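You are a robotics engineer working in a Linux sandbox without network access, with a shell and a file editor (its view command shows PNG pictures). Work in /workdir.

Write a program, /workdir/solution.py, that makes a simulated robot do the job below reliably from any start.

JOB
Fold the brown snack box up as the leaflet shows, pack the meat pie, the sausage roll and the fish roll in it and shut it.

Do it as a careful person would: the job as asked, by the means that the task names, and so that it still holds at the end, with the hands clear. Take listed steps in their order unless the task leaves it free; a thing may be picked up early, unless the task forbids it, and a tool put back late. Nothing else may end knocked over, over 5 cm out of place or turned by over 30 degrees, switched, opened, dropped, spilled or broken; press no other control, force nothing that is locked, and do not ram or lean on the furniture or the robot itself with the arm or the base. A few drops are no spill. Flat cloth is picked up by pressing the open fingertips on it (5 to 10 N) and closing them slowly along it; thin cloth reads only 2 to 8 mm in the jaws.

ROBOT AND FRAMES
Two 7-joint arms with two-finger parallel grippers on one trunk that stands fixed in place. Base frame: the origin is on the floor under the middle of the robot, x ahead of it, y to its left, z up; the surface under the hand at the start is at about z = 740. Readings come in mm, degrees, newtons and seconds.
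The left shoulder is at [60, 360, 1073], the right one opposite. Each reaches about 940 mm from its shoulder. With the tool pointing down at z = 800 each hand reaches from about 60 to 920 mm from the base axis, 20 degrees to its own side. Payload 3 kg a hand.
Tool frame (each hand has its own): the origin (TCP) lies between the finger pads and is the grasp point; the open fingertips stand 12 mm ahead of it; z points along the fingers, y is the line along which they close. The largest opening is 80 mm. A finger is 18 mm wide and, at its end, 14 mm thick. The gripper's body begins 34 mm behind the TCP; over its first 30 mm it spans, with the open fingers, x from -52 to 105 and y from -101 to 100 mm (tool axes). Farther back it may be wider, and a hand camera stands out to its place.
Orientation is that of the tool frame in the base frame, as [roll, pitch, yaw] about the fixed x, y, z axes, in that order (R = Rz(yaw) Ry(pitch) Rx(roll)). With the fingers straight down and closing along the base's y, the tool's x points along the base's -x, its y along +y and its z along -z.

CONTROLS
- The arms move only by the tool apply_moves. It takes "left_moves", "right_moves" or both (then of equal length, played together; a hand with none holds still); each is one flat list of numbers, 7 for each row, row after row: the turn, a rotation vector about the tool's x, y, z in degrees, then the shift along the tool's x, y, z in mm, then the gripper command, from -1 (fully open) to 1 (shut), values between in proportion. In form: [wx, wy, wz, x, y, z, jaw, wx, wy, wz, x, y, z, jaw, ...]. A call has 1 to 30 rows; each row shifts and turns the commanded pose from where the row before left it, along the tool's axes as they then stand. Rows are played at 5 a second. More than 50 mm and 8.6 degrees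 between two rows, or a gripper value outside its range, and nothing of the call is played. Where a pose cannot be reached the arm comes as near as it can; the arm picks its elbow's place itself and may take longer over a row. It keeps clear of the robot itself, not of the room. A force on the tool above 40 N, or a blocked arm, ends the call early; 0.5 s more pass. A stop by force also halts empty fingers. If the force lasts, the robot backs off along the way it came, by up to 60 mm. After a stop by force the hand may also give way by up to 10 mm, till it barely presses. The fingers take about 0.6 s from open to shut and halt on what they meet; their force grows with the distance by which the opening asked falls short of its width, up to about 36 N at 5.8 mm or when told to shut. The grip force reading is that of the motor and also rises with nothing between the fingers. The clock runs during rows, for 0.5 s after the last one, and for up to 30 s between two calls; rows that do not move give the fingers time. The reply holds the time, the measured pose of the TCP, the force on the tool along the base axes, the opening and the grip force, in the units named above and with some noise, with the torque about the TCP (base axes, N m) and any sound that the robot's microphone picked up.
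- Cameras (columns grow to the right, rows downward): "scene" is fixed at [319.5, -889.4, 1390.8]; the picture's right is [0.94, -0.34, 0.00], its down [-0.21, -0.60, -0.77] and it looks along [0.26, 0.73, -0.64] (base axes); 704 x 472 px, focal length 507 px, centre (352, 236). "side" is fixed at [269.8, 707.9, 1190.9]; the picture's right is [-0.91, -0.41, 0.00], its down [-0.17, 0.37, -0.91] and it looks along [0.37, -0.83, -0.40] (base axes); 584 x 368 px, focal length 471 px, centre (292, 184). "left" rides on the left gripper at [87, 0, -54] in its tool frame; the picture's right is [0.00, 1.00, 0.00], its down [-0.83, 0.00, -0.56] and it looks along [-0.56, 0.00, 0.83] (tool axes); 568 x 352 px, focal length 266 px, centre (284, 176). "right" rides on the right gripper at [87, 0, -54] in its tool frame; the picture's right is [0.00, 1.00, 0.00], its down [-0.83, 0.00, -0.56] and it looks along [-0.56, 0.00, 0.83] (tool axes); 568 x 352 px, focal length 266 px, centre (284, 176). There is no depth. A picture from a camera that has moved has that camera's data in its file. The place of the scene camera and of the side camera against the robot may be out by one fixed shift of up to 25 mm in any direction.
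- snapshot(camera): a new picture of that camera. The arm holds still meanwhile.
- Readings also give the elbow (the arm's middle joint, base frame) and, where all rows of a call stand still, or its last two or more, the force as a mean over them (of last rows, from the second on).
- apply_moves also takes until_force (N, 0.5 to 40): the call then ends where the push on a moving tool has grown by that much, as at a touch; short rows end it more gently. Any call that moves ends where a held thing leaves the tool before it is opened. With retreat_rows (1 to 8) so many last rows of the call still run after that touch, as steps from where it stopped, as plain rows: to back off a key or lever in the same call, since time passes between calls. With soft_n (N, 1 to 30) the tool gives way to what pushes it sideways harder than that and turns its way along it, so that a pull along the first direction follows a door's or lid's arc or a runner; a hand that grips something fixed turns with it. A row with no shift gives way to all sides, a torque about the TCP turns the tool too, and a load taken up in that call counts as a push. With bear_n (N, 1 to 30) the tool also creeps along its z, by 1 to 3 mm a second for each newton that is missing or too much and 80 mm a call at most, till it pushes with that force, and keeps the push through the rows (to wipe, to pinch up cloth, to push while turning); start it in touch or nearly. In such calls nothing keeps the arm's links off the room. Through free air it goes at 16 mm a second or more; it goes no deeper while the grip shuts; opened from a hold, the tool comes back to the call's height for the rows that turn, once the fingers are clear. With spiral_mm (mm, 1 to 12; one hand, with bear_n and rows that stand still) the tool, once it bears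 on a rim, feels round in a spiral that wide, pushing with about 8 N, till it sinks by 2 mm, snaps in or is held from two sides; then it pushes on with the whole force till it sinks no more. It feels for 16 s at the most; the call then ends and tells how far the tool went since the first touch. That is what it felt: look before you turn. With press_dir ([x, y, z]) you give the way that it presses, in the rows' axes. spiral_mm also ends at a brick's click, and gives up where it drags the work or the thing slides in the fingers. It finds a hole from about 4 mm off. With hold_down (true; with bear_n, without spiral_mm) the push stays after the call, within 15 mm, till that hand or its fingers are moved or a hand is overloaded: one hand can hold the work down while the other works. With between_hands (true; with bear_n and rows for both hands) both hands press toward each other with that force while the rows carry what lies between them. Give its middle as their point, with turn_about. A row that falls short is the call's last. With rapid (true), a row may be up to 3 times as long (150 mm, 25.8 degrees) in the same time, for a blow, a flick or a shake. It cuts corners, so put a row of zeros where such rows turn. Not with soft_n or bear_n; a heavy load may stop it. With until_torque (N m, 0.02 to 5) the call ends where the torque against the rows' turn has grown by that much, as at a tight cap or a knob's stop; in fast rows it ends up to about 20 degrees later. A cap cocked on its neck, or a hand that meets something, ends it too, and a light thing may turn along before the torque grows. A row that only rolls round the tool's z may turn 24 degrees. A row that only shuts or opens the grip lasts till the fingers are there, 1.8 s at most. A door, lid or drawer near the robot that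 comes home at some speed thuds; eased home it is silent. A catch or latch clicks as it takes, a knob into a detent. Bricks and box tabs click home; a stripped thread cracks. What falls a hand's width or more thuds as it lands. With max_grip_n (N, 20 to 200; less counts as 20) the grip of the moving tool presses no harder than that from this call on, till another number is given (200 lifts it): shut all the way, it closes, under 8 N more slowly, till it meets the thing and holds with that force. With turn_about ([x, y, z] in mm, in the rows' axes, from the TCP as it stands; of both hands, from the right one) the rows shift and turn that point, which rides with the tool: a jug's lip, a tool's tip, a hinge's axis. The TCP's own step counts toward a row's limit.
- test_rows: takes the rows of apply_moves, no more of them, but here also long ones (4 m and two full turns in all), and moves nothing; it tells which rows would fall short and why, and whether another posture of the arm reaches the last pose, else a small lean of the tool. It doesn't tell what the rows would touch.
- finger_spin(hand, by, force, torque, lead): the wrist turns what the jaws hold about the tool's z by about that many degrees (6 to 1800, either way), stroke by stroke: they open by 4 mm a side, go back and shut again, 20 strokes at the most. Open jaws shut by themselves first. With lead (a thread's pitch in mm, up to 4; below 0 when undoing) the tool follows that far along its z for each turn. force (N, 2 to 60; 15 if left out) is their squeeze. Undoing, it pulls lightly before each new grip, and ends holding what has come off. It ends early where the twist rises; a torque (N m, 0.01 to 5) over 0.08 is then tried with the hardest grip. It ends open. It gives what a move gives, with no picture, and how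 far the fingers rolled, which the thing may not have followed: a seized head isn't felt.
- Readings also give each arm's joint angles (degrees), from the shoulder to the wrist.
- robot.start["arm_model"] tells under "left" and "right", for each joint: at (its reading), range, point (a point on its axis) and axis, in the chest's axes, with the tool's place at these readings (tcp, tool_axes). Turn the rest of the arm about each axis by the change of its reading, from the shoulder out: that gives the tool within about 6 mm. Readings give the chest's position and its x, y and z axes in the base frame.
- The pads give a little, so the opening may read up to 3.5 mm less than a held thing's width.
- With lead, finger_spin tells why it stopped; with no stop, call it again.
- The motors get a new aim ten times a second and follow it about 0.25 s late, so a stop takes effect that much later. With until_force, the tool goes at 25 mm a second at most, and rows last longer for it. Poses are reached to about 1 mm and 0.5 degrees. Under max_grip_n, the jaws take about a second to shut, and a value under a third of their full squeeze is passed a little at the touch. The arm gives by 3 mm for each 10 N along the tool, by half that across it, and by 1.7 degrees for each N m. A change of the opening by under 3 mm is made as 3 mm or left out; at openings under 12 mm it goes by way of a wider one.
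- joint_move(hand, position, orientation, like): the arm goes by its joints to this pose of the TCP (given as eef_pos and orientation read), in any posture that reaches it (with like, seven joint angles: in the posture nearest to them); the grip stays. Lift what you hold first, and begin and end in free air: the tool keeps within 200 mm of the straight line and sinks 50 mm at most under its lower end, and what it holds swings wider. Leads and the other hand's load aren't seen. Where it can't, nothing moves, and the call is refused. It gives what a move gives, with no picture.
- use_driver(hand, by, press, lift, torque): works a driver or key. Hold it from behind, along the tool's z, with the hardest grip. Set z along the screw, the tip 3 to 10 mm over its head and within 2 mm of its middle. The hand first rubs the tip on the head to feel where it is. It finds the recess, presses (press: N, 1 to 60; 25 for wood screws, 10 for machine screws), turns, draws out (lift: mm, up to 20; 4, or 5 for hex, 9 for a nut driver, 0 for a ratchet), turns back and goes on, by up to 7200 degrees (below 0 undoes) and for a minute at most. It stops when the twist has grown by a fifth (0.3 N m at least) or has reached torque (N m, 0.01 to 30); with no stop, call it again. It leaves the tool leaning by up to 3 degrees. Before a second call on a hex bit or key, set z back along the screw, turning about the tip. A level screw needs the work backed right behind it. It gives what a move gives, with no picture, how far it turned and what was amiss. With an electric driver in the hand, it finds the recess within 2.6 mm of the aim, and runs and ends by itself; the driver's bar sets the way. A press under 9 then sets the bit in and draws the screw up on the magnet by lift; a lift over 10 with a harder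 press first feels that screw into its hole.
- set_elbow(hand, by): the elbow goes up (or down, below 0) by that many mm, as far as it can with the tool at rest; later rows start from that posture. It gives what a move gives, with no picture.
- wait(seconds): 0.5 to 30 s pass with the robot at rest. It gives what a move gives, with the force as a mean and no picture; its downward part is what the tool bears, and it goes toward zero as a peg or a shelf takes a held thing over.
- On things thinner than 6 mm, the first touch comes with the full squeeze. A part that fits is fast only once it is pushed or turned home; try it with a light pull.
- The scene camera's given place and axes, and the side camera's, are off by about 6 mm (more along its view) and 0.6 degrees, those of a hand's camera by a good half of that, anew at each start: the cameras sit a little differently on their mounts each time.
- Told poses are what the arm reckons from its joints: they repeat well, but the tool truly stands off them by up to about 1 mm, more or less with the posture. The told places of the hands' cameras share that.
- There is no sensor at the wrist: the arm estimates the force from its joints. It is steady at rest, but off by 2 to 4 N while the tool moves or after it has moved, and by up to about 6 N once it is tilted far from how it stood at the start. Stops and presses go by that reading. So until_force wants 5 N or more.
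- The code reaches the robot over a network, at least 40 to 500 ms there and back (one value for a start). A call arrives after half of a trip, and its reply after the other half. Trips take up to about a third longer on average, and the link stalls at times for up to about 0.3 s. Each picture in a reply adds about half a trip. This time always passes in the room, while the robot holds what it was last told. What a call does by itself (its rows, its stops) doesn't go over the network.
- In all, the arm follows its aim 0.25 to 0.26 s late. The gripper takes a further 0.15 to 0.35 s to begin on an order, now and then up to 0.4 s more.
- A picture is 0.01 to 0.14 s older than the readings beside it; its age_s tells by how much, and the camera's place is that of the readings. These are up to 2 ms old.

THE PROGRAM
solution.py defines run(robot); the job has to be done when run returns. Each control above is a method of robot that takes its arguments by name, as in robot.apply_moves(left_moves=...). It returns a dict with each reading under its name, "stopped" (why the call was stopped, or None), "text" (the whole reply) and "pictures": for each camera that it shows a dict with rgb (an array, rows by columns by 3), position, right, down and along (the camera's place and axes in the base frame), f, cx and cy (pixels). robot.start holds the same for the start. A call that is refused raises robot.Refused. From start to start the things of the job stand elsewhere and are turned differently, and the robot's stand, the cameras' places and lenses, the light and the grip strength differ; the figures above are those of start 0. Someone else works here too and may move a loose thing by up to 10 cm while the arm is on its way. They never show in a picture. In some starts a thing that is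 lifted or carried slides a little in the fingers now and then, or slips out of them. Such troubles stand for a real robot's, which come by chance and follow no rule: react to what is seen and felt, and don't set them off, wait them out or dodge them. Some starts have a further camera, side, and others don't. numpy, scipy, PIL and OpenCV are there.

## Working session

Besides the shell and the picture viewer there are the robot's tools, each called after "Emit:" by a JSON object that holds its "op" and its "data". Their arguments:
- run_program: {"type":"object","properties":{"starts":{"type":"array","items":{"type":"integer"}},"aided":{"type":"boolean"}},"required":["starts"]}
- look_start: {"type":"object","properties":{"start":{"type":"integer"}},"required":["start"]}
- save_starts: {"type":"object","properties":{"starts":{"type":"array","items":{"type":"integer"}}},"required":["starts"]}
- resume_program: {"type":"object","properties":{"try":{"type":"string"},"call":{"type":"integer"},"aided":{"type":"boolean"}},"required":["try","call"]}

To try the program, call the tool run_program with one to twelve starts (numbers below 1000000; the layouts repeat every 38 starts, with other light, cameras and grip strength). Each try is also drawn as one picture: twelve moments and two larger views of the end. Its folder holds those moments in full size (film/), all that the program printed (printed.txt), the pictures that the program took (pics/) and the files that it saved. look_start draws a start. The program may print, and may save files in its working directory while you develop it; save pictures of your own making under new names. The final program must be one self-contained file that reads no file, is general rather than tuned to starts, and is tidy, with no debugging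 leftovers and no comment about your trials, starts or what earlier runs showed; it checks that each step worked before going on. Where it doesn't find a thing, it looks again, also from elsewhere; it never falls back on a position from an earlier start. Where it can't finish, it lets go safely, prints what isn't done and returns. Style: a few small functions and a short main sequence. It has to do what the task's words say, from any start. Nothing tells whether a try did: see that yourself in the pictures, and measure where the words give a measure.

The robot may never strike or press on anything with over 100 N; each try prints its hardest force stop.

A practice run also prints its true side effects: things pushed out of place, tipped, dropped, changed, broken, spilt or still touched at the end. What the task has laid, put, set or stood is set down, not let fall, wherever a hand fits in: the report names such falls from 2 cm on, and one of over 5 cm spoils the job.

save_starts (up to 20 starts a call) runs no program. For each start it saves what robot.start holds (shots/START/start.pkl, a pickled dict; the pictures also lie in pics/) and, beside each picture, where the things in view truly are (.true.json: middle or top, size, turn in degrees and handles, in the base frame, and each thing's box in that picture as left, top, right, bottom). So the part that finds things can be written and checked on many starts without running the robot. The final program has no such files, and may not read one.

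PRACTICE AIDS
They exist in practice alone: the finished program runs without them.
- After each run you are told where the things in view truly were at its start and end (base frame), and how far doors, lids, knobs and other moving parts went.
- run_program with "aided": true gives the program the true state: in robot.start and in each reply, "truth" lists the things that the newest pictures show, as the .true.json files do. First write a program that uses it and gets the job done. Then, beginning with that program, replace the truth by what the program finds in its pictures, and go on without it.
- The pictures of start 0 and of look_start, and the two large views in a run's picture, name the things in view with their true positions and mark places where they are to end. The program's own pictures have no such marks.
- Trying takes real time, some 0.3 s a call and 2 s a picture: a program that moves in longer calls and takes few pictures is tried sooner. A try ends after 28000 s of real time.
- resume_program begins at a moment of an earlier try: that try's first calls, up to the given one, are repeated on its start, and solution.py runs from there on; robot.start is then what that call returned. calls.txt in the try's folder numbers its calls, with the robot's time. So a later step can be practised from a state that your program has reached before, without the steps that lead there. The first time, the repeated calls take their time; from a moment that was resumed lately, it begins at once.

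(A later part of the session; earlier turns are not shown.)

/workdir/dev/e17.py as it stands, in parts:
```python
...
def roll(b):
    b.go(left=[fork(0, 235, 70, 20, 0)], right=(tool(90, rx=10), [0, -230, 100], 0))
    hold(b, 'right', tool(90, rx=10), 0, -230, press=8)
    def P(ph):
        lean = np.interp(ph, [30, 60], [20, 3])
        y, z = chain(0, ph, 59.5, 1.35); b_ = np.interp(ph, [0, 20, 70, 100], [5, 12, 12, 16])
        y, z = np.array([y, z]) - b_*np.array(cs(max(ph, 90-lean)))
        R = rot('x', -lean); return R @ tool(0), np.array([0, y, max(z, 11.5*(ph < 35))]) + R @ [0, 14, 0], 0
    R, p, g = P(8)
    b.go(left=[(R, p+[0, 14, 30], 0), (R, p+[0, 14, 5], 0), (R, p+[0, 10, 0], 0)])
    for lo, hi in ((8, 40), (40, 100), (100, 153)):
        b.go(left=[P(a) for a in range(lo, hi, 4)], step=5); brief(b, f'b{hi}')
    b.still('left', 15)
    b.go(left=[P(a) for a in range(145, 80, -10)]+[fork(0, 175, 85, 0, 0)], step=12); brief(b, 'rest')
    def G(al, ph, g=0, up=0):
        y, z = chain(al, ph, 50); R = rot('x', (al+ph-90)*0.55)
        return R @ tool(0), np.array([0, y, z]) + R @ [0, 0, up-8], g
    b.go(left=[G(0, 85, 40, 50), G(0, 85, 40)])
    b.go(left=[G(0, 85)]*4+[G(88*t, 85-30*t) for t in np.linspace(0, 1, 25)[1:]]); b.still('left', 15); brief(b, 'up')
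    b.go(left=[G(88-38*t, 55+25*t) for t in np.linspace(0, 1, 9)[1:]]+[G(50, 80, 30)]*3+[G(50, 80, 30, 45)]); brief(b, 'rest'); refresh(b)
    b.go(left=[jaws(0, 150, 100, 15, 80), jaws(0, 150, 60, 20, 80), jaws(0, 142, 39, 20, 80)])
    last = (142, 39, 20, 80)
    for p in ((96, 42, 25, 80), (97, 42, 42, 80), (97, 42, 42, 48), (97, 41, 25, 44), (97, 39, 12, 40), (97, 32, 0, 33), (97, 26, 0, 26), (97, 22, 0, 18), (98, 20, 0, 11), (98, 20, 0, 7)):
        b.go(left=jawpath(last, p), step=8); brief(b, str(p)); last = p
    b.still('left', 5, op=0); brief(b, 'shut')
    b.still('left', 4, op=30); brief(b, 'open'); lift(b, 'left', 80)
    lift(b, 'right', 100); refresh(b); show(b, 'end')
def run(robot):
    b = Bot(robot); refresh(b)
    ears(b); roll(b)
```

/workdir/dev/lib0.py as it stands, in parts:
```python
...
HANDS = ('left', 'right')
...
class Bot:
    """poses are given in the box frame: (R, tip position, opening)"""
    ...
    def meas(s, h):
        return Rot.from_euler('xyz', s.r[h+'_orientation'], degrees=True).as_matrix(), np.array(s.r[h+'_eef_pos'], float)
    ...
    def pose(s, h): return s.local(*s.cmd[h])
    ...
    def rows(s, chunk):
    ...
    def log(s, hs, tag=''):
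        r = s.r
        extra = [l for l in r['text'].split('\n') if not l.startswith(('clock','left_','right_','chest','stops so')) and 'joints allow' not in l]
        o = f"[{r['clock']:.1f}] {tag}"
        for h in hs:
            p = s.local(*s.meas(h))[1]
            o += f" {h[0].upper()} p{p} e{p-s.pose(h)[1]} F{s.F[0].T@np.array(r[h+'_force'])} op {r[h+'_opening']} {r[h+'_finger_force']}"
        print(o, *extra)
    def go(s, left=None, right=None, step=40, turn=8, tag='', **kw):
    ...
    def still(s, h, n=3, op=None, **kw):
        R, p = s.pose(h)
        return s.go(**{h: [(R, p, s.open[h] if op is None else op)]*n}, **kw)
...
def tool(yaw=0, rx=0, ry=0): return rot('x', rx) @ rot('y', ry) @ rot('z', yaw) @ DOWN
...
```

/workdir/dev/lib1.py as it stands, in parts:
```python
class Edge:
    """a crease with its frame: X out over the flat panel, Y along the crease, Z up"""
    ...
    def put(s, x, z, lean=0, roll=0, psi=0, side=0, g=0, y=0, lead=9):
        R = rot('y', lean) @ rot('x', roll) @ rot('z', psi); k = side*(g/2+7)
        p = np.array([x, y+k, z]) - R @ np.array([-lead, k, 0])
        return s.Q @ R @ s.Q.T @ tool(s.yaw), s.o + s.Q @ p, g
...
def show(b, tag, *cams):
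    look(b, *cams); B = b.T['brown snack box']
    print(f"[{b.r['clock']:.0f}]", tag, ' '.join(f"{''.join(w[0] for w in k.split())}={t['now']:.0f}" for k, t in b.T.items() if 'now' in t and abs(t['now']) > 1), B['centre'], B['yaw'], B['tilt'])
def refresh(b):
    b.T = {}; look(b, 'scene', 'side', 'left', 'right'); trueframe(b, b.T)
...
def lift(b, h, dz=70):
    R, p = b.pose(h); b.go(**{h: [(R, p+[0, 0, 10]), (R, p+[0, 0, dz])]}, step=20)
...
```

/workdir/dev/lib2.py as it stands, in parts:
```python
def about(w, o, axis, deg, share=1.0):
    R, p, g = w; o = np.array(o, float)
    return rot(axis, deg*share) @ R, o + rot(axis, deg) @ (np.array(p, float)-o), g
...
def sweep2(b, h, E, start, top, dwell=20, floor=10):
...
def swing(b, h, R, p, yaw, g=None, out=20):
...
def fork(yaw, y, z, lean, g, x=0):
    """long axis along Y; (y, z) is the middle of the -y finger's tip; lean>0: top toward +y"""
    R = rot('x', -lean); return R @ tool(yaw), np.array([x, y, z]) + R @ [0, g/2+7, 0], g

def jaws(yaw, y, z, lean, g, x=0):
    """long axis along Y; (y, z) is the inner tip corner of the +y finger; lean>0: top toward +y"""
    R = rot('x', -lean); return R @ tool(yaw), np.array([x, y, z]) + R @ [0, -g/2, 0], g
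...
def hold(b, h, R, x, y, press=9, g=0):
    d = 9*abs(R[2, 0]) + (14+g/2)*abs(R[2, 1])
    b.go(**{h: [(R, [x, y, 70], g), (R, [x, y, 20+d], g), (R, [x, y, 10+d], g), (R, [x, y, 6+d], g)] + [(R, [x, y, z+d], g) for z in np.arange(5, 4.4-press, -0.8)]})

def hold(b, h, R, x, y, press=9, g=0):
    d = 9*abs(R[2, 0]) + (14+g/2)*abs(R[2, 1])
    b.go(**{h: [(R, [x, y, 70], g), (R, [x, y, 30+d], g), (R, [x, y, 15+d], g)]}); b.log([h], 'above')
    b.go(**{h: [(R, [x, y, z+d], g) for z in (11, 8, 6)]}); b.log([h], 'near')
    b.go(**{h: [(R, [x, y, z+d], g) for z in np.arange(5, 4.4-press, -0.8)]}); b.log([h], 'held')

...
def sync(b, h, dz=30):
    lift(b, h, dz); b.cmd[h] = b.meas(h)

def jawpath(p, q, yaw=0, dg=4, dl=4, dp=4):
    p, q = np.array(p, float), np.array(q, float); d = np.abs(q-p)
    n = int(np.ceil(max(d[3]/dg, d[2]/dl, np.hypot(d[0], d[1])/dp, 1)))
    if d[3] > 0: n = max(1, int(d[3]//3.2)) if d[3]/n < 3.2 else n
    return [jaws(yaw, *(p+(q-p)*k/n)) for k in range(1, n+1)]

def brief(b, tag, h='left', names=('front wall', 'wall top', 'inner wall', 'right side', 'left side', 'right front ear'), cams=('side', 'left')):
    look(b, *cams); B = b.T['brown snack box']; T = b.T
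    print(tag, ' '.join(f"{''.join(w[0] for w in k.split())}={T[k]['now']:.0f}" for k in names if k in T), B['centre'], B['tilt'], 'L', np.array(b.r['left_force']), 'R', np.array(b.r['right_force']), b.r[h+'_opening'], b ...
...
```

Emit:
{"op": "resume_program", "data": {"try": "041_start18", "call": 67, "aided": true}}

```text
start 18: the program ran to its end; ended at 183 s after 32 calls; force stops 1, the hardest at 40 N; side effects: snack box lid is still touched; snack box left front ear is still touched; picture: runs/043_start18/film.png
truly, at the start (base frame, mm): brown snack box middle [546.0, -108.0, 741.0], turned 180.0 degrees; meat pie middle [449.0, 214.0, 753.0], turned 61.0 degrees; brown snack box inside top [546.0, -110.0, 743.0], turned 180.0 degrees; sausage roll middle [597.0, 192.0, 753.0], turned 77.0 degrees; fish roll middle [654.0, 291.0, 752.0], turned 3.0 degrees; brown snack box right side middle [428.0, -107.0, 741.0], turned to 0.0 degrees (shut 90.0, open 0.0); brown snack box front wall middle [547.0, 15.0, 741.0], turned to -0.0 degrees (shut 90.0, open 0.0); brown snack box right front ear middle [429.0, 15.0, 741.0], turned to -0.0 degrees (shut 90.0, open 0.0); brown snack box back wall middle [545.0, -231.0, 741.0], turned to -0.0 degrees (shut 90.0, open 0.0); brown snack box inner wall middle [547.0, 75.0, 741.0], turned to -0.0 degrees (shut 90.0, open 0.0); brown snack box wall top middle [547.0, 45.0, 741.0], turned to -0.0 degrees (shut 90.0, open 0.0); brown snack box left side middle [664.0, -109.0, 741.0], turned to 0.0 degrees (shut 90.0, open 0.0); brown snack box right back ear middle [427.0, -230.0, 741.0], turned to 0.0 degrees (shut 90.0, open 0.0); brown snack box left front ear middle [665.0, 14.0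, 741.0], turned to -0.0 degrees (shut 90.0, open 0.0); brown snack box left back ear middle [663.0, -231.0, 741.0], turned to 0.0 degrees (shut 90.0, open 0.0); brown snack box lid middle [544.0, -349.0, 741.0], turned to 0.0 degrees (shut 90.0, open 0.0)
truly, at the end (base frame, mm): brown snack box middle [496.0, -113.0, 742.0], turned 179.0 degrees; meat pie middle [449.0, 214.0, 753.0], turned 61.0 degrees; brown snack box inside top [496.0, -115.0, 743.0], turned 179.0 degrees; sausage roll middle [597.0, 192.0, 753.0], turned 77.0 degrees; brown snack box left front ear middle [594.0, 8.0, 768.0], turned to -9.2 degrees (shut 90.0, open 0.0); brown snack box back wall middle [494.0, -236.0, 742.0], turned to -1.3 degrees (shut 90.0, open 0.0); brown snack box lid middle [492.0, -354.0, 741.0], turned to 1.0 degrees (shut 90.0, open 0.0); brown snack box left back ear middle [557.0, -212.0, 769.0], turned to 80.2 degrees (shut 90.0, open 0.0); brown snack box right back ear middle [430.0, -210.0, 771.0], turned to 80.7 degrees (shut 90.0, open 0.0); brown snack box front wall middle [497.0, 10.0, 742.0], turned to 0.4 degrees (shut 90.0, open 0.0); brown snack box wall top middle [498.0, 40.0, 742.0], turned to 7.7 degrees (shut 90.0, open 0.0); brown snack box inner wall middle [498.0, 69.0, 745.0], turned to -1.5 degrees (shut 90.0, open 0.0); brown snack box right lid wing middle [384.0, -356.0, 742.0], turned to 0.4 degrees (shut 90.0, open 0.0); brown snack box left lid wing middle [600.0, -359.0, 742.0], turned to 1.3 degrees (shut 90.0, open 0.0); brown snack box left side middle [587.0, -114.0, 769.0], turned to 89.8 degrees (shut 90.0, open 0.0); brown snack box lid flap middle [491.0, -468.0, 742.0], turned to 0.1 degrees (shut 90.0, open 0.0)
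truly, parts that move: brown snack box right side turns from 90 (shut) to 0 (open) degrees: 0 at the start, 0 to 90.5 on the way, 86.8 at the end; brown snack box front wall turns from 90 (shut) to 0 (open) degrees: -0 at the start, -2 to 0.4 on the way, 0.4 at the end; brown snack box right front ear turns from 90 (shut) to 0 (open) degrees: -0 at the start, -19.4 to -0 on the way, -19.2 at the end; brown snack box back wall turns from 90 (shut) to 0 (open) degrees: -0 at the start, -2.8 to 12 on the way, -1.3 at the end; brown snack box inner wall turns from 90 (shut) to 0 (open) degrees: -0 at the start, -2.8 to 9.2 on the way, -1.5 at the end; brown snack box wall top turns from 90 (shut) to 0 (open) degrees: -0 at the start, -0 to 34.8 on the way, 7.7 at the end; brown snack box left side turns from 90 (shut) to 0 (open) degrees: 0 at the start, 0 to 147 on the way, 89.8 at the end; brown snack box right back ear turns from 90 (shut) to 0 (open) degrees: 0 at the start, -19 to 143.6 on the way, 80.7 at the end
frame [ 493.2 -114.6] 0.4
swing left 3.9s [-11.1  16.4  44.1 132.8 -19.2  37.  -42.2] [213.9, 332.0, 1359.8] [ 0.   0.  -0.3] clock: 132.1
[139.0] held L p[  0.4 184.7   3.2] e[ 0.4 -0.3  5.4] F[-4.   3.4 14.7] op 0.0 17.8
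[150.1]  L p[  1.3 186.1   3.3] e[1.3 1.1 5.5] F[-0.6  6.7 14. ] op 0.0 17.9 R p[ 73.7 -54.8  26.5] e[ 0.5 -2.7  1.5] F[ 0.  -8.6  1.3] op 2.7 26.2
[150] ear ls=91 rs=86 lbe=143 rfe=-19 wt=2 lfe=-12 iw=-2 rbe=-19 llw=1 [500.0, -113.0, 742.0] -178.0 0
[154] rest ls=85 rs=86 lbe=80 rfe=-19 wt=2 lfe=-12 iw=-1 rbe=-19 llw=1 [494.0, -113.0, 742.0] -180.0 0
[167.0]  L p[  1.8 186.1   3.3] e[1.8 1.1 5.5] F[ 0.8  5.7 12.8] op 0.0 18.0 R p[-72.  -53.2  26.1] e[ 1.2 -1.1  1.1] F[ 1.4 -6.7  2.5] op 2.7 26.1
[167] ear ls=85 rs=90 lbe=80 rfe=-19 wt=1 lfe=-12 iw=-1 rbe=144 llw=1 [488.0, -112.0, 742.0] 178.0 0
[171] rest ls=85 rs=87 lbe=80 rfe=-19 wt=2 lfe=-12 iw=-1 rbe=81 llw=1 [494.0, -113.0, 742.0] 180.0 0
frame [ 492.2 -113.8] -0.0
[180.1] held R p[   0.5 -179.6    3.4] e[0.5 0.4 5.6] F[-4.1 -1.6 14.2] op 0.0 20.3
[183.0]  L p[103.9 136.   26. ] e[0. 0. 0.] F[-0.2 -0.   2.2] op 2.7 25.8 stopped in row 1 (right hand): the force on the tool passed its limit at 40 N (the readings are from after the stop); the commanded pose is now the measured one
```

```bash
cd /workdir; cat >> dev/lib2.py <<'EOF'

def low(R, g=0): return 9*abs(R[2, 0]) + (14+g/2)*abs(R[2, 1])
def hover(R, x, y): return [(R, [x, y, z+low(R)], 0) for z in (70, 30, 15, 10, 7)]
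def down(R, x, y, press=6): return [(R, [x, y, z+low(R)], 0) for z in [5.6, 4.8, 4, 3.2, 2.4]+list(np.linspace(2.4, 3.5-press, 4)[1:])]
def up(R, x, y): return [(R, [x, y, z+low(R)], 0) for z in (2, 7)]
def ear4(b, h, o, H, sx, sy, yaw, a0=-16, top=156, r=45, z=25):
    c = (91.5*sx, 93.2*sy, 0)
    def P(a, g, z=z): return tool(yaw+sx*sy*(a*0.88+4)), about((tool(yaw), [c[0]+2*sx, c[1]+sy*r, z], g), c, 'z', a*sx*sy)[1], g
    b.go(**{h: [P(a0, 40, 85), P(a0, 40), P(a0, 0), P(a0, 0)]})
    b.go(**{o: down(*H)})
    b.go(**{h: [P(a, 0) for a in np.linspace(a0, top, 21)[1:]]+[P(top, 0)]*15+[P(a, 0) for a in np.linspace(top, 85, 9)[1:]]})
    b.go(**{h: [P(85, 24), P(85, 24), P(85, 24, 85)], o: up(*H)})
def ears(b):
    H = (tool(-90), 0, 185)
    swing(b, 'left', tool(-90), [0, 185, 140], -90)
    b.go(right=(tool(90), [100, -140, 100], 40), left=hover(*H))
    for sx in (1, -1): ear4(b, 'right', 'left', H, sx, -1, 90)
    lift(b, 'left', 100); refresh(b)
    H = (tool(90), 0, -180)
    b.go(right=[(tool(90), [0, -180, 100], 0)]+hover(*H))
    for sx in (1, -1): ear4(b, 'left', 'right', H, sx, 1, -90)
    lift(b, 'right', 100); refresh(b); show(b, 'end')
EOF
python - <<'EOF'
s=open('/workdir/dev/e17.py').read()
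s=s.replace("""    b.go(left=[G(0, 85, 40, 50), G(0, 85, 40)])
    b.go(left=[G(0, 85)]*4+""","""    H = (tool(90, rx=10), 0, -230)
    b.go(left=[G(0, 85, 40, 50), G(0, 85, 40), G(0, 85), G(0, 85)], right=up(*H)); b.go(right=down(*H, 7))
    b.go(left=""")
open('/workdir/dev/e17.py','w').write(s)
EOF
cat dev/lib0.py dev/lib1.py dev/lib2.py dev/e17.py > solution.py
```

```text
(no output)
```

Emit:
{"op": "resume_program", "data": {"try": "041_start18", "call": 67, "aided": true}}

```text
start 18: the program ran to its end; ended at 291 s after 109 calls; force stops 0; side effects: none; picture: runs/044_start18/film.png
truly, at the start (base frame, mm): brown snack box middle [546.0, -108.0, 741.0], turned 180.0 degrees; meat pie middle [449.0, 214.0, 753.0], turned 61.0 degrees; brown snack box inside top [546.0, -110.0, 743.0], turned 180.0 degrees; sausage roll middle [597.0, 192.0, 753.0], turned 77.0 degrees; fish roll middle [654.0, 291.0, 752.0], turned 3.0 degrees; brown snack box right side middle [428.0, -107.0, 741.0], turned to 0.0 degrees (shut 90.0, open 0.0); brown snack box front wall middle [547.0, 15.0, 741.0], turned to -0.0 degrees (shut 90.0, open 0.0); brown snack box right front ear middle [429.0, 15.0, 741.0], turned to -0.0 degrees (shut 90.0, open 0.0); brown snack box back wall middle [545.0, -231.0, 741.0], turned to -0.0 degrees (shut 90.0, open 0.0); brown snack box inner wall middle [547.0, 75.0, 741.0], turned to -0.0 degrees (shut 90.0, open 0.0); brown snack box wall top middle [547.0, 45.0, 741.0], turned to -0.0 degrees (shut 90.0, open 0.0); brown snack box left side middle [664.0, -109.0, 741.0], turned to 0.0 degrees (shut 90.0, open 0.0); brown snack box right back ear middle [427.0, -230.0, 741.0], turned to 0.0 degrees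 (shut 90.0, open 0.0); brown snack box left front ear middle [665.0, 14.0, 741.0], turned to -0.0 degrees (shut 90.0, open 0.0); brown snack box left back ear middle [663.0, -231.0, 741.0], turned to 0.0 degrees (shut 90.0, open 0.0); brown snack box lid middle [544.0, -349.0, 741.0], turned to 0.0 degrees (shut 90.0, open 0.0)
truly, at the end (base frame, mm): brown snack box middle [493.0, -115.0, 742.0], turned -179.0 degrees; meat pie middle [449.0, 214.0, 753.0], turned 61.0 degrees; brown snack box inside top [493.0, -117.0, 743.0], turned -179.0 degrees; sausage roll middle [597.0, 192.0, 753.0], turned 77.0 degrees; fish roll middle [654.0, 291.0, 752.0], turned 3.0 degrees; brown snack box left front ear middle [557.0, -15.0, 770.0], turned to 79.0 degrees (shut 90.0, open 0.0); brown snack box right front ear middle [428.0, -17.0, 769.0], turned to 79.2 degrees (shut 90.0, open 0.0); brown snack box lid middle [497.0, -356.0, 741.0], turned to 0.1 degrees (shut 90.0, open 0.0); brown snack box front wall middle [492.0, 8.0, 742.0], turned to 0.3 degrees (shut 90.0, open 0.0); brown snack box wall top middle [491.0, 38.0, 742.0], turned to 7.9 degrees (shut 90.0, open 0.0); brown snack box inner wall middle [491.0, 67.0, 746.0], turned to -1.4 degrees (shut 90.0, open 0.0); brown snack box back wall middle [495.0, -238.0, 742.0], turned to -0.1 degrees (shut 90.0, open 0.0); brown snack box right lid wing middle [389.0, -361.0, 742.0], turned to 0.2 degrees (shut 90.0, open 0.0); brown snack box left lid wing middle [604.0, -358.0, 742.0], turned to 1.2 degrees (shut 90.0, open 0.0); brown snack box right side middle [400.0, -116.0, 768.0], turned to 87.1 degrees (shut 90.0, open 0.0); brown snack box left side middle [587.0, -114.0, 768.0], turned to 85.5 degrees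 (shut 90.0, open 0.0)
truly, parts that move: brown snack box right side turns from 90 (shut) to 0 (open) degrees: 0 at the start, 0 to 91.5 on the way, 87.1 at the end; brown snack box front wall turns from 90 (shut) to 0 (open) degrees: -0 at the start, -3.6 to 0.6 on the way, 0.3 at the end; brown snack box right front ear turns from 90 (shut) to 0 (open) degrees: -0 at the start, -19.2 to 143.3 on the way, 79.2 at the end; brown snack box back wall turns from 90 (shut) to 0 (open) degrees: -0 at the start, -1.3 to 0.9 on the way, -0.1 at the end; brown snack box inner wall turns from 90 (shut) to 0 (open) degrees: -0 at the start, -2.5 to -0 on the way, -1.4 at the end; brown snack box wall top turns from 90 (shut) to 0 (open) degrees: -0 at the start, -0 to 9 on the way, 7.9 at the end; brown snack box left side turns from 90 (shut) to 0 (open) degrees: 0 at the start, 0 to 91.2 on the way, 85.5 at the end; brown snack box right back ear turns from 90 (shut) to 0 (open) degrees: 0 at the start, -19 to 143.4 on the way, 80 at the end
0.1] [-0.3  0.2 -0.3] clock: 132.1
frame [ 494.4 -113.5] 0.2
frame [ 493.1 -114.9] 0.7
[214] end rfe=79 wt=8 lfe=79 iw=-2 rs=87 lbe=79 rbe=80 llw=1 [493.0, -115.0, 742.0] -179.0 0
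[223.4] held R p[   0.1 -230.5    4.8] e[ 0.1 -0.5  6.2] F[-2.6 -2.  15.4] op 0.0 20.5
b40 fw=0 wt=8 iw=-2 rs=87 rfe=79 [493.0, -115.0, 742.0] 0 L [ 1.7  1.4 -0.8] R [-4.1 -3.7 15.7] 0.0 20.0
b100 fw=0 wt=8 iw=-2 rs=87 rfe=79 [493.0, -115.0, 742.0] 0 L [ 1.1  1.6 -0.8] R [-3.8 -3.5 15.5] 0.0 19.6
b153 fw=0 wt=8 iw=-1 rs=87 rfe=79 [493.0, -115.0, 742.0] 0 L [0.6 0.9 0.2] R [-3.7 -3.4 15.6] 0.0 20.1
rest fw=0 wt=8 iw=-1 rs=87 rfe=79 [493.0, -115.0, 742.0] 0 L [ 0.9 -0.4 -1.6] R [-2.5 -2.4 15.3] 0.0 20.2
up fw=0 wt=8 iw=-1 rs=87 ls=86 rfe=79 [493.0, -115.0, 742.0] 0 L [-0.6  0.4  1. ] R [-3.2 -0.3 15.9] 0.0 20.5
rest fw=0 wt=8 iw=-1 rs=87 ls=86 rfe=79 [493.0, -115.0, 742.0] 0 L [ 0.4 -0.9 -1.2] R [-2.8 -0.2 15.2] 29.9 0.1
frame [ 493.3 -114.7] 0.9
(96, 42, 25, 80) fw=0 wt=8 iw=-1 rs=87 ls=86 rfe=79 [493.0, -115.0, 742.0] 0 L [ 1.3  1.1 -0.7] R [-3.2 -0.8 15.7] 80.1 0.1
(97, 42, 42, 80) fw=0 wt=8 iw=-1 rs=87 ls=86 rfe=79 [493.0, -115.0, 742.0] 0 L [ 3.3  0.3 -0.2] R [-3.2 -0.6 16. ] 80.1 0.1
(97, 42, 42, 48) fw=0 wt=8 iw=-1 rs=87 ls=86 rfe=79 [493.0, -115.0, 742.0] 0 L [ 3.8 -0.2  0.2] R [-2.8 -0.1 15.6] 47.9 0.0
(97, 41, 25, 44) fw=0 wt=8 iw=-1 rs=87 ls=86 rfe=79 [493.0, -115.0, 742.0] 0 L [ 1.1  1.6 -0.1] R [-1.7  0.3 15.3] 44.0 0.1
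(97, 39, 12, 40) fw=0 wt=8 iw=-1 rs=87 ls=86 rfe=79 [493.0, -115.0, 742.0] 0 L [0.6 1.4 0.1] R [-1.  -0.7 15.4] 40.0 0.0
(97, 32, 0, 33) fw=0 wt=8 iw=-1 rs=87 ls=86 rfe=79 [493.0, -115.0, 742.0] 0 L [-0.9 -0.1  1.8] R [-1.3 -1.2 15.1] 33.0 0.0
(97, 26, 0, 26) fw=0 wt=8 iw=-1 rs=87 ls=86 rfe=79 [493.0, -115.0, 742.0] 0 L [-0.6 -0.4  1.2] R [-1.6 -1.2 15.7] 26.0 0.1
(97, 22, 0, 18) fw=0 wt=8 iw=-1 rs=87 ls=86 rfe=79 [493.0, -115.0, 742.0] 0 L [ 0.8 -1.   1.3] R [-1.3 -1.  15.3] 18.0 0.0
(98, 20, 0, 11) fw=0 wt=8 iw=-1 rs=87 ls=86 rfe=79 [493.0, -115.0, 742.0] 0 L [ 1.2 -1.6  1.5] R [-1.6 -1.4 15.7] 11.1 0.0
(98, 20, 0, 7) fw=0 wt=8 iw=-1 rs=87 ls=86 rfe=79 [493.0, -115.0, 742.0] 0 L [ 1.  -1.9  0.3] R [-1.5 -1.5 15.6] 6.1 0.1
shut fw=0 wt=8 iw=-1 rs=87 ls=86 rfe=79 [493.0, -115.0, 742.0] 0 L [ 1.1 -1.9  0.3] R [-1.7 -1.4 15.5] 0.0 19.4
open fw=0 wt=8 iw=-1 rs=87 ls=86 rfe=79 [493.0, -115.0, 742.0] 0 L [ 0.9 -1.2  0.2] R [-1.6 -1.5 15.6] 29.9 0.0
frame [ 493.4 -114.8] 0.8
[290] end lfe=79 rfe=79 wt=8 iw=-1 llw=1 rs=87 ls=86 [493.0, -115.0, 742.0] -179.0 0
```

```bash
cd /workdir; cat >> dev/lib2.py <<'EOF'

def tilt(b, h, R, p, o, H, press, c, axis, deg, share):
    x, y, z = p
    b.go(**{h: [(R, p-50*R[:, 2], 36), (R, p, 36), (R, p, 0), (R, p, 0)]})
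    b.go(**{o: down(*H, press)})
    n = int(abs(deg)//3); way = [about((R, p, 0), c, axis, deg*k/n, share) for k in range(n+1)]
    b.go(**{h: way[1:]+[way[-1]]*15}); b.log(HANDS); show(b, 'tipped', 'scene', h)
    k = n*2//5
    b.go(**{h: way[:k:-1]+[way[k]]*3+way[k::-1]+[(R, p, 36), (R, p, 36), (R, p-55*R[:, 2], 36)], o: [b.pose(o)]*(n-k)+up(*H)+[(H[0], [H[1], H[2], 40], 0)]})
def crease_top(b):
    H = (tool(-90), 35, 157); R = tool(90, rx=20)
    swing(b, 'left', H[0], [35, 157, 100], -90)
    swing(b, 'right', R, [-94, -85, 110], 90)
    b.go(left=hover(*H))
    tilt(b, 'right', R, np.array([-93.5, -58, 35]), 'left', H, 5, (0, 149.5, 1.35), 'x', -48, 0.7)
    lift(b, 'left'); refresh(b); show(b, 'creased')
def far_side(b):
    H = (tool(180, ry=20), 108, -75)
    swing(b, 'right', H[0], [108, -75, 100], 180)
    b.go(left=(tool(-90, ry=-4), [-97, 70, 100], 36), right=hover(*H))
    tilt(b, 'left', tool(-90, ry=-4), np.array([-94, 70, 38]), 'right', H, 4, (91.5, 0, 1.35), 'y', 44, 0.65)
    lift(b, 'right'); refresh(b); show(b, 'creased')
    RH = tool(0, rx=-12)
    b.go(left=(RH, [-25, 35, 100], 0), right=Edge(91.5, -35, 0, 180, 53.2).put(80, 80, 25))
    hold(b, 'left', RH, -25, 35, press=8)
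    sweep2(b, 'right', Edge(91.5, -35, 0, 180, 53.2), 15, 158)
    lift(b, 'left', 100); refresh(b)
def ears(b):
    H = (tool(90), 0, -180)
    swing(b, 'left', tool(-90), [60, 150, 140], -90)
    b.go(right=[(tool(90), [0, -180, 100], 0)]+hover(*H))
    for sx in (1, -1): ear4(b, 'left', 'right', H, sx, 1, -90)
    lift(b, 'right', 100); refresh(b); show(b, 'front')
    H = (tool(-90, rx=-10), 0, 134)
    b.go(right=(tool(90), [100, -140, 100], 40), left=[(H[0], [0, 140, 100], 0)]+hover(*H))
    for sx in (1, -1): ear4(b, 'right', 'left', H, sx, -1, 90)
    lift(b, 'left', 100); refresh(b); show(b, 'end')
EOF
python - <<'EOF'
s=open('/workdir/dev/e17.py').read()
s=s.replace("lean = np.interp(ph, [30, 60], [20, 3])","lean = 6")
s=s.replace("max(z, 11.5*(ph < 35))","max(z, 6)")
s=s.replace("fork(0, 235, 70, 20, 0)","fork(0, 235, 80, 6, 0)")
s=s.replace("ears(b); roll(b)","crease_top(b); far_side(b); ears(b); roll(b)")
open('/workdir/dev/e17.py','w').write(s)
EOF
cat dev/lib0.py dev/lib1.py dev/lib2.py dev/e17.py > solution.py
```

```text
(no output)
```

Emit:
{"op": "resume_program", "data": {"try": "030_start18", "call": 24, "aided": true}}

```text
start 18: the program ran to its end; ended at 55 s after 8 calls; force stops 1, the hardest at 40 N; side effects: snack box right side is still touched; picture: runs/045_start18/film.png
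truly, at the start (base frame, mm): brown snack box middle [546.0, -108.0, 741.0], turned 180.0 degrees; meat pie middle [449.0, 214.0, 753.0], turned 61.0 degrees; brown snack box inside top [546.0, -110.0, 743.0], turned 180.0 degrees; sausage roll middle [597.0, 192.0, 753.0], turned 77.0 degrees; fish roll middle [654.0, 291.0, 752.0], turned 3.0 degrees; brown snack box right side middle [428.0, -107.0, 741.0], turned to 0.0 degrees (shut 90.0, open 0.0); brown snack box front wall middle [547.0, 15.0, 741.0], turned to -0.0 degrees (shut 90.0, open 0.0); brown snack box right front ear middle [429.0, 15.0, 741.0], turned to -0.0 degrees (shut 90.0, open 0.0); brown snack box back wall middle [545.0, -231.0, 741.0], turned to -0.0 degrees (shut 90.0, open 0.0); brown snack box inner wall middle [547.0, 75.0, 741.0], turned to -0.0 degrees (shut 90.0, open 0.0); brown snack box wall top middle [547.0, 45.0, 741.0], turned to -0.0 degrees (shut 90.0, open 0.0); brown snack box left side middle [664.0, -109.0, 741.0], turned to 0.0 degrees (shut 90.0, open 0.0); brown snack box right back ear middle [427.0, -230.0, 741.0], turned to 0.0 degrees (shut 90.0, open 0.0); brown snack box left front ear middle [665.0, 14.0, 741.0], turned to -0.0 degrees (shut 90.0, open 0.0); brown snack box left back ear middle [663.0, -231.0, 741.0], turned to 0.0 degrees (shut 90.0, open 0.0); brown snack box lid middle [544.0, -349.0, 741.0], turned to 0.0 degrees (shut 90.0, open 0.0)
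truly, at the end (base frame, mm): brown snack box middle [514.0, -119.0, 741.0], turned -171.0 degrees; meat pie middle [449.0, 214.0, 753.0], turned 61.0 degrees; brown snack box inside top [515.0, -121.0, 743.0], turned -171.0 degrees; sausage roll middle [597.0, 192.0, 753.0], turned 77.0 degrees; fish roll middle [654.0, 291.0, 752.0], turned 3.0 degrees; brown snack box wall top middle [492.0, 32.0, 742.0], turned to -0.0 degrees (shut 90.0, open 0.0); brown snack box inner wall middle [487.0, 61.0, 742.0], turned to -0.0 degrees (shut 90.0, open 0.0); brown snack box front wall middle [496.0, 3.0, 742.0], turned to 0.0 degrees (shut 90.0, open 0.0); brown snack box right side middle [422.0, -133.0, 768.0], turned to 87.0 degrees (shut 90.0, open 0.0); brown snack box right back ear middle [434.0, -255.0, 768.0], turned to -14.0 degrees (shut 90.0, open 0.0); brown snack box left front ear middle [613.0, 19.0, 742.0], turned to 0.0 degrees (shut 90.0, open 0.0); brown snack box right front ear middle [395.0, -15.0, 767.0], turned to -19.1 degrees (shut 90.0, open 0.0); brown snack box back wall middle [533.0, -241.0, 742.0], turned to 0.2 degrees (shut 90.0, open 0.0); brown snack box left side middle [631.0, -102.0, 742.0], turned to 0.6 degrees (shut 90.0, open 0.0); brown snack box right lid wing middle [444.0, -377.0, 742.0], turned to 0.0 degrees (shut 90.0, open 0.0); brown snack box lid middle [550.0, -358.0, 742.0], turned to -0.2 degrees (shut 90.0, open 0.0)
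truly, parts that move: brown snack box right side turns from 90 (shut) to 0 (open) degrees: 0 at the start, 0 to 87 on the way, 87 at the end; brown snack box front wall turns from 90 (shut) to 0 (open) degrees: -0 at the start, -0 to -0 on the way, 0 at the end; brown snack box right front ear turns from 90 (shut) to 0 (open) degrees: -0 at the start, -19.1 to -0 on the way, -19.1 at the end; brown snack box back wall turns from 90 (shut) to 0 (open) degrees: -0 at the start, -0 to 0.2 on the way, 0.2 at the end; brown snack box inner wall turns from 90 (shut) to 0 (open) degrees: -0 at the start, -0 to -0 on the way, -0 at the end; brown snack box wall top turns from 90 (shut) to 0 (open) degrees: -0 at the start, -0 to -0 on the way, -0 at the end; brown snack box left side turns from 90 (shut) to 0 (open) degrees: 0 at the start, 0 to 0.6 on the way, 0.6 at the end; brown snack box right back ear turns from 90 (shut) to 0 (open) degrees: 0 at the start, -19 to 0 on the way, -14 at the end
frame [ 497.6 -110.8] 2.0
swing left 4.1s [-18.1  35.5  51.9 122.2 -42.3  42.4 -26.1] [293.9, 368.1, 1301.1] [ 0.1  0.3 -0.1] clock: 48.7
swing right 3.8s [  63.9   -2.9  -40.   159.9   49.5   21.9 -114.6] [127.9, -341.1, 1392.2] [-0.3  0.6  0.1] clock: 52.5
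[55.4]  R p[-93.4 -66.6  57.7] e[0. 0. 0.] F[ 1.6 -0.9  1.7] op 35.9 0.1 stopped in row 3 (right hand): the force on the tool passed its limit at 40 N (the readings are from after the stop); the commanded pose is now the measured one
```

```bash
cd /workdir; cat >> dev/lib2.py <<'EOF'

swing0 = swing
def swing(b, h, R, p, yaw, **kw):
    R0, p0 = b.pose(h)
    if p0[2] < 139: b.go(**{h: (R0, [p0[0], p0[1], 140])})
    swing0(b, h, R, [p[0], p[1], max(p[2], 140)], yaw, **kw)
EOF
cat dev/lib0.py dev/lib1.py dev/lib2.py dev/e17.py > solution.py
```

```text
(no output)
```

Emit:
{"op": "resume_program", "data": {"try": "030_start18", "call": 24, "aided": true}}

```text
start 18: the program ran to its end; ended at 276 s after 132 calls; force stops 0; side effects: snack box front is still touched; snack box inner is still touched; snack box lid is still touched; picture: runs/046_start18/film.png
truly, at the start (base frame, mm): brown snack box middle [546.0, -108.0, 741.0], turned 180.0 degrees; meat pie middle [449.0, 214.0, 753.0], turned 61.0 degrees; brown snack box inside top [546.0, -110.0, 743.0], turned 180.0 degrees; sausage roll middle [597.0, 192.0, 753.0], turned 77.0 degrees; fish roll middle [654.0, 291.0, 752.0], turned 3.0 degrees; brown snack box right side middle [428.0, -107.0, 741.0], turned to 0.0 degrees (shut 90.0, open 0.0); brown snack box front wall middle [547.0, 15.0, 741.0], turned to -0.0 degrees (shut 90.0, open 0.0); brown snack box right front ear middle [429.0, 15.0, 741.0], turned to -0.0 degrees (shut 90.0, open 0.0); brown snack box back wall middle [545.0, -231.0, 741.0], turned to -0.0 degrees (shut 90.0, open 0.0); brown snack box inner wall middle [547.0, 75.0, 741.0], turned to -0.0 degrees (shut 90.0, open 0.0); brown snack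 box wall top middle [547.0, 45.0, 741.0], turned to -0.0 degrees (shut 90.0, open 0.0); brown snack box left side middle [664.0, -109.0, 741.0], turned to 0.0 degrees (shut 90.0, open 0.0); brown snack box right back ear middle [427.0, -230.0, 741.0], turned to 0.0 degrees (shut 90.0, open 0.0); brown snack box left front ear middle [665.0, 14.0, 741.0], turned to -0.0 degrees (shut 90.0, open 0.0); brown snack box left back ear middle [663.0, -231.0, 741.0], turned to 0.0 degrees (shut 90.0, open 0.0); brown snack box lid middle [544.0, -349.0, 741.0], turned to 0.0 degrees (shut 90.0, open 0.0)
truly, at the end (base frame, mm): brown snack box middle [493.0, -108.0, 742.0], turned -178.0 degrees; meat pie middle [449.0, 214.0, 753.0], turned 61.0 degrees; brown snack box inside top [493.0, -109.0, 744.0], turned -178.0 degrees; sausage roll middle [597.0, 192.0, 753.0], turned 77.0 degrees; brown snack box inner wall middle [490.0, -34.0, 773.0], turned to 46.1 degrees (shut 90.0, open 0.0); brown snack box wall top middle [489.0, -15.0, 795.0], turned to 98.0 degrees (shut 90.0, open 0.0); brown snack box lid middle [502.0, -349.0, 741.0], turned to 0.0 degrees (shut 90.0, open 0.0); brown snack box front wall middle [489.0, -12.0, 769.0], turned to 90.5 degrees (shut 90.0, open 0.0); brown snack box right front ear middle [427.0, -18.0, 769.0], turned to 91.0 degrees (shut 90.0, open 0.0); brown snack box right lid wing middle [394.0, -356.0, 742.0], turned to 0.2 degrees (shut 90.0, open 0.0); brown snack box left lid wing middle [610.0, -348.0, 742.0], turned to 1.2 degrees (shut 90.0, open 0.0); brown snack box back wall middle [497.0, -231.0, 742.0], turned to 0.2 degrees (shut 90.0, open 0.0); brown snack box lid flap middle [506.0, -462.0, 742.0], turned to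 0.2 degrees (shut 90.0, open 0.0); brown snack box right side middle [401.0, -111.0, 769.0], turned to 90.5 degrees (shut 90.0, open 0.0); brown snack box left side middle [584.0, -105.0, 769.0], turned to 90.6 degrees (shut 90.0, open 0.0); brown snack box right back ear middle [434.0, -209.0, 768.0], turned to 79.1 degrees (shut 90.0, open 0.0)
truly, parts that move: brown snack box right side turns from 90 (shut) to 0 (open) degrees: 0 at the start, 0 to 91 on the way, 90.5 at the end; brown snack box front wall turns from 90 (shut) to 0 (open) degrees: -0 at the start, -0.1 to 90.8 on the way, 90.5 at the end; brown snack box right front ear turns from 90 (shut) to 0 (open) degrees: -0 at the start, -19.2 to 143.7 on the way, 91 at the end; brown snack box back wall turns from 90 (shut) to 0 (open) degrees: -0 at the start, -2.8 to 12.9 on the way, 0.2 at the end; brown snack box inner wall turns from 90 (shut) to 0 (open) degrees: -0 at the start, -7.3 to 46.2 on the way, 46.1 at the end; brown snack box wall top turns from 90 (shut) to 0 (open) degrees: -0 at the start, -0 to 144.2 on the way, 98 at the end; brown snack box left side turns from 90 (shut) to 0 (open) degrees: 0 at the start, 0 to 150.4 on the way, 90.6 at the end; brown snack box right back ear turns from 90 (shut) to 0 (open) degrees: 0 at the start, -19 to 142.9 on the way, 79.1 at the end
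L p[-24.7  34.5   4.7] e[ 0.3 -0.5  4.7] F[-0.9  3.3 11.9] op 0.0 18.0
[124.2]  L p[-25.1  33.7   4.7] e[-0.1 -1.3  4.7] F[-0.7  1.6 11.3] op 0.0 17.8 R p[ 62.1 -34.5  20.7] e[2.  0.5 5.7] F[ 3.4 -1.6 13.2] op 0.0 20.3
[124] swept rfe=-19 rs=86 lbe=-42 ls=150 wt=16 rbe=-19 llw=1 lfe=-42 [496.0, -111.0, 741.0] -178.0 0
[128] rest rfe=-19 rs=86 lbe=-18 ls=87 wt=16 rbe=-19 llw=1 lfe=-18 [496.0, -111.0, 741.0] -178.0 0
frame [ 495.4 -110.4] 1.5
swing left 2.9s [ -6.7  26.9  40.9 118.5 -25.8  43.4 -38.2] [264.0, 328.9, 1327.0] [ 0.1 -0.1  0.1] clock: 134.6
frame [ 493.8 -112.8] 2.4
[174] front rfe=80 wt=16 lfe=79 rs=87 rbe=-19 lbe=-18 llw=1 [494.0, -113.0, 742.0] -177.0 0
frame [ 489.8 -109.6] 2.0
[215] end rbe=79 lfe=79 rfe=80 wt=16 lbe=78 rs=87 ls=87 llw=1 [490.0, -110.0, 742.0] -178.0 0
[222.4] held R p[   0.1 -230.8    4.9] e[ 0.1 -0.8  6.3] F[-3.8 -0.1 16. ] op 0.0 20.5
b40 fw=0 wt=26 iw=4 rs=87 ls=87 rfe=80 [490.0, -110.0, 742.0] 0 L [-0.5  6.3 -1.3] R [-3.1 -0.2 15.7] 0.0 19.8
b100 fw=0 wt=84 iw=11 rs=87 ls=87 rfe=80 [491.0, -110.0, 741.0] 0 L [-0.7  3.7  2. ] R [-2.2 -1.1 15.7] 0.0 20.3
b153 fw=-0 wt=143 iw=10 rs=87 ls=87 rfe=89 [491.0, -110.0, 741.0] 0 L [0.5 2.4 3.2] R [-2.5 -0.9 16. ] 0.0 20.2
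rest fw=0 wt=82 iw=2 rs=87 ls=87 rfe=81 [491.0, -110.0, 742.0] 0 L [ 1.4  0.3 -2.1] R [-1.7 -1.3 14.8] 0.0 20.3
up fw=89 wt=55 iw=-7 rs=83 ls=87 rfe=95 [492.0, -111.0, 741.0] 0 L [1.1 2.8 9.4] R [-0.7 -3.9 14. ] 6.1 25.4
rest fw=49 wt=81 iw=-1 rs=83 ls=87 rfe=81 [492.0, -111.0, 742.0] 0 L [ 0.  -0.8  0.1] R [-0.7 -3.4 14. ] 30.4 0.0
frame [ 491.7 -110.7] 2.2
(96, 42, 25, 80) fw=91 wt=70 iw=-1 rs=83 ls=83 rfe=104 [492.0, -111.0, 742.0] 0 L [ 2.   6.4 -1.5] R [-0.4 -3.1 13.8] 80.1 0.1
(97, 42, 42, 80) fw=90 wt=69 iw=-1 rs=84 ls=83 rfe=101 [492.0, -111.0, 742.0] 0 L [ 0.8  3.6 -0.3] R [-0.9 -4.2 14.1] 80.1 0.9
(97, 42, 42, 48) fw=89 wt=67 iw=-1 rs=84 ls=84 rfe=96 [492.0, -111.0, 742.0] 0 L [2.3 2.1 1.3] R [-0.4 -4.9 13.4] 48.6 0.9
(97, 41, 25, 44) fw=90 wt=83 iw=3 rs=88 ls=88 rfe=97 [492.0, -111.0, 742.0] 0 L [ 0.6  3.3 -0.3] R [-0.4 -4.5 14.1] 44.0 0.3
(97, 39, 12, 40) fw=90 wt=97 iw=6 rs=90 ls=90 rfe=93 [492.0, -111.0, 741.0] 0 L [1.9 2.9 2.2] R [ 0.5 -3.5 13.3] 40.5 1.0
(97, 32, 0, 33) fw=90 wt=99 iw=30 rs=90 ls=91 rfe=92 [492.0, -111.0, 741.0] 0 L [0.  3.5 9.1] R [ 0.5 -4.  13.5] 34.2 1.8
[276.4]  L p[ 0.3 86.7 29.8] e[0. 0. 0.] F[ 0.4 -0.7  0.1] op 27.5 2.6 stopped in row 2 (left hand): the held thing left the tool; the commanded pose is now the measured one
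```

```bash
cd /workdir; cat >> dev/lib2.py <<'EOF'

import re
def go2(s, left=None, right=None, step=40, turn=8, tag='', **kw):
    ways = {h: ([w] if isinstance(w, tuple) else w) for h, w in (('left', left), ('right', right)) if w is not None}
    plan = s.plan(ways, step, turn); meant = {h: (*s.cmd[h], s.open[h]) for h in HANDS}; stops = 0
    while plan:
        chunk, plan = plan[:30], plan[30:]
        s.r = s.robot.apply_moves(**s.rows(chunk), **kw); t = s.r['text']
        for h in chunk[-1]: s.cmd[h] = chunk[-1][h][:2]; s.open[h] = chunk[-1][h][2]
        bad = s.r['stopped'] or 'hand out of reach' in t or 'now the measured' in t or 'bear_n' in kw
        if bad or s.verbose or 'heard' in t or 'click' in t: s.log(ways, tag)
        if bad:
            s.cmd = {h: s.meas(h) for h in HANDS}; stops += 1
            if 'held thing left' in t and stops < 5:
                k = int(re.search(r'stopped in row (\d+)', t).group(1))
                plan = [{**meant, **c} for c in chunk[k-1:]+plan]; continue
            if s.strict: raise SystemExit
            break
    return s.r
Bot.go = go2
EOF
cat runs/046_start18/calls.txt | tail -45 | tr '\n' ';'; head -12 runs/046_start18/printed.txt | cut -c1-220
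```

```text
112 226.5 s snapshot;113 226.7 s snapshot;114 230.3 s apply_moves;115 230.4 s snapshot;116 230.6 s snapshot;117 234.1 s apply_moves;118 234.2 s snapshot;119 234.4 s snapshot;120 238.1 s apply_moves;121 240.9 s apply_moves;122 241.1 s snapshot;123 241.2 s snapshot;124 243.9 s apply_moves;125 246.2 s apply_moves;126 251.6 s apply_moves;127 255.2 s apply_moves;128 255.3 s snapshot;129 255.5 s snapshot;130 259.1 s apply_moves;131 259.3 s snapshot;132 259.4 s snapshot;133 259.6 s snapshot;134 259.8 s snapshot;135 260.0 s snapshot;136 260.2 s snapshot;137 262.2 s apply_moves;138 265.3 s apply_moves;139 265.4 s snapshot;140 265.6 s snapshot;141 267.3 s apply_moves;142 267.4 s snapshot;143 267.5 s snapshot;144 269.8 s apply_moves;145 269.9 s snapshot;146 270.1 s snapshot;147 271.4 s apply_moves;148 271.5 s snapshot;149 271.7 s snapshot;150 272.8 s apply_moves;151 273.0 s snapshot;152 273.2 s snapshot;153 274.2 s apply_moves;154 274.4 s snapshot;155 274.7 s snapshot;156 276.4 s apply_moves;frame [ 497.6 -110.8] 2.0
swing left 3.0s [ -9.1  23.6  43.2 123.7 -24.5  41.4 -37.4] [247.9, 332.8, 1337.9] [-0.   0.4  0.1] clock: 49.4
swing right 4.4s [  44.    -9.2  -22.3  161.4   38.5   25.  -105. ] [100.0, -365.0, 1397.2] [-0.2 -0.5 -0.1] clock: 54.9
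[69.2]  L p[ 36.8 156.6   3.8] e[ 1.8 -0.4  5.3] F[-0.8  2.7 13.4] op 0.0 19.6 R p[-93.7  36.1 178.5] e[-0.2  0.5  0.5] F[ 1.6 -0.4 -5.1] op 2.7 26.5
[69] tipped rs=90 rbe=-19 wt=40 lfe=2 rfe=-19 iw=8 bw=-3 l=-2 [495.0, -64.0, 854.0] -178.0 48
frame [ 495.6 -110.3] 2.2
[77] creased rbe=-19 rs=87 wt=16 lfe=1 rfe=-19 [496.0, -110.0, 742.0] -178.0 0
swing right 2.4s [   7.2   29.    10.5  103.5    0.    67.3 -165.1] [280.0, -317.1, 1309.9] [-0.2 -0.5  0.1] clock: 81.2
[94.7]  L p[-18.7  71.7 158.4] e[-2.3  1.7  1.8] F[-6.8  6.3 -0.5] op 2.7 26.1 R p[112.  -75.7   7.7] e[ 4.  -0.7  5.1] F[ 5.9 -1.9 10. ] op 0.0 20.4
[95] tipped rbe=-19 rs=77 wt=16 bw=13 lfe=1 rfe=-19 l=6 ls=39 llw=4 [525.0, -109.0, 805.0] -179.0 42
frame [ 496.4 -109.6] 2.1
[102] creased rfe=-19 rs=86 ls=16 wt=16 rbe=-19 llw=1 lfe=1 [496.0, -110.0, 741.0] -178.0 0
```

```bash
cd /workdir; cat > dev/e18.py <<'EOF'
def roll2(b):
    sync(b, 'right', 10); hold(b, 'right', tool(90, rx=10), 0, -230, press=7)
    b.go(left=[jaws(0, 150, 100, 15, 80), jaws(0, 150, 60, 20, 80), jaws(0, 142, 39, 20, 80)])
    last = (142, 39, 20, 80)
    for p in ((96, 42, 25, 80), (97, 42, 42, 80), (97, 42, 42, 48), (97, 39, 12, 40), (97, 32, 0, 33), (97, 26, 0, 26), (97, 22, 0, 18), (98, 20, 0, 11), (98, 20, 0, 7)):
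        b.go(left=jawpath(last, p), step=8); brief(b, str(p)); last = p
    b.still('left', 5, op=0); brief(b, 'shut')
    b.still('left', 4, op=30); brief(b, 'open'); lift(b, 'left', 80)
    lift(b, 'right', 100); refresh(b); show(b, 'end')
def run(robot):
    b = Bot(robot); refresh(b)
    roll2(b)
EOF
cat dev/lib0.py dev/lib1.py dev/lib2.py dev/e18.py > solution.py
```

```text
(no output)
```

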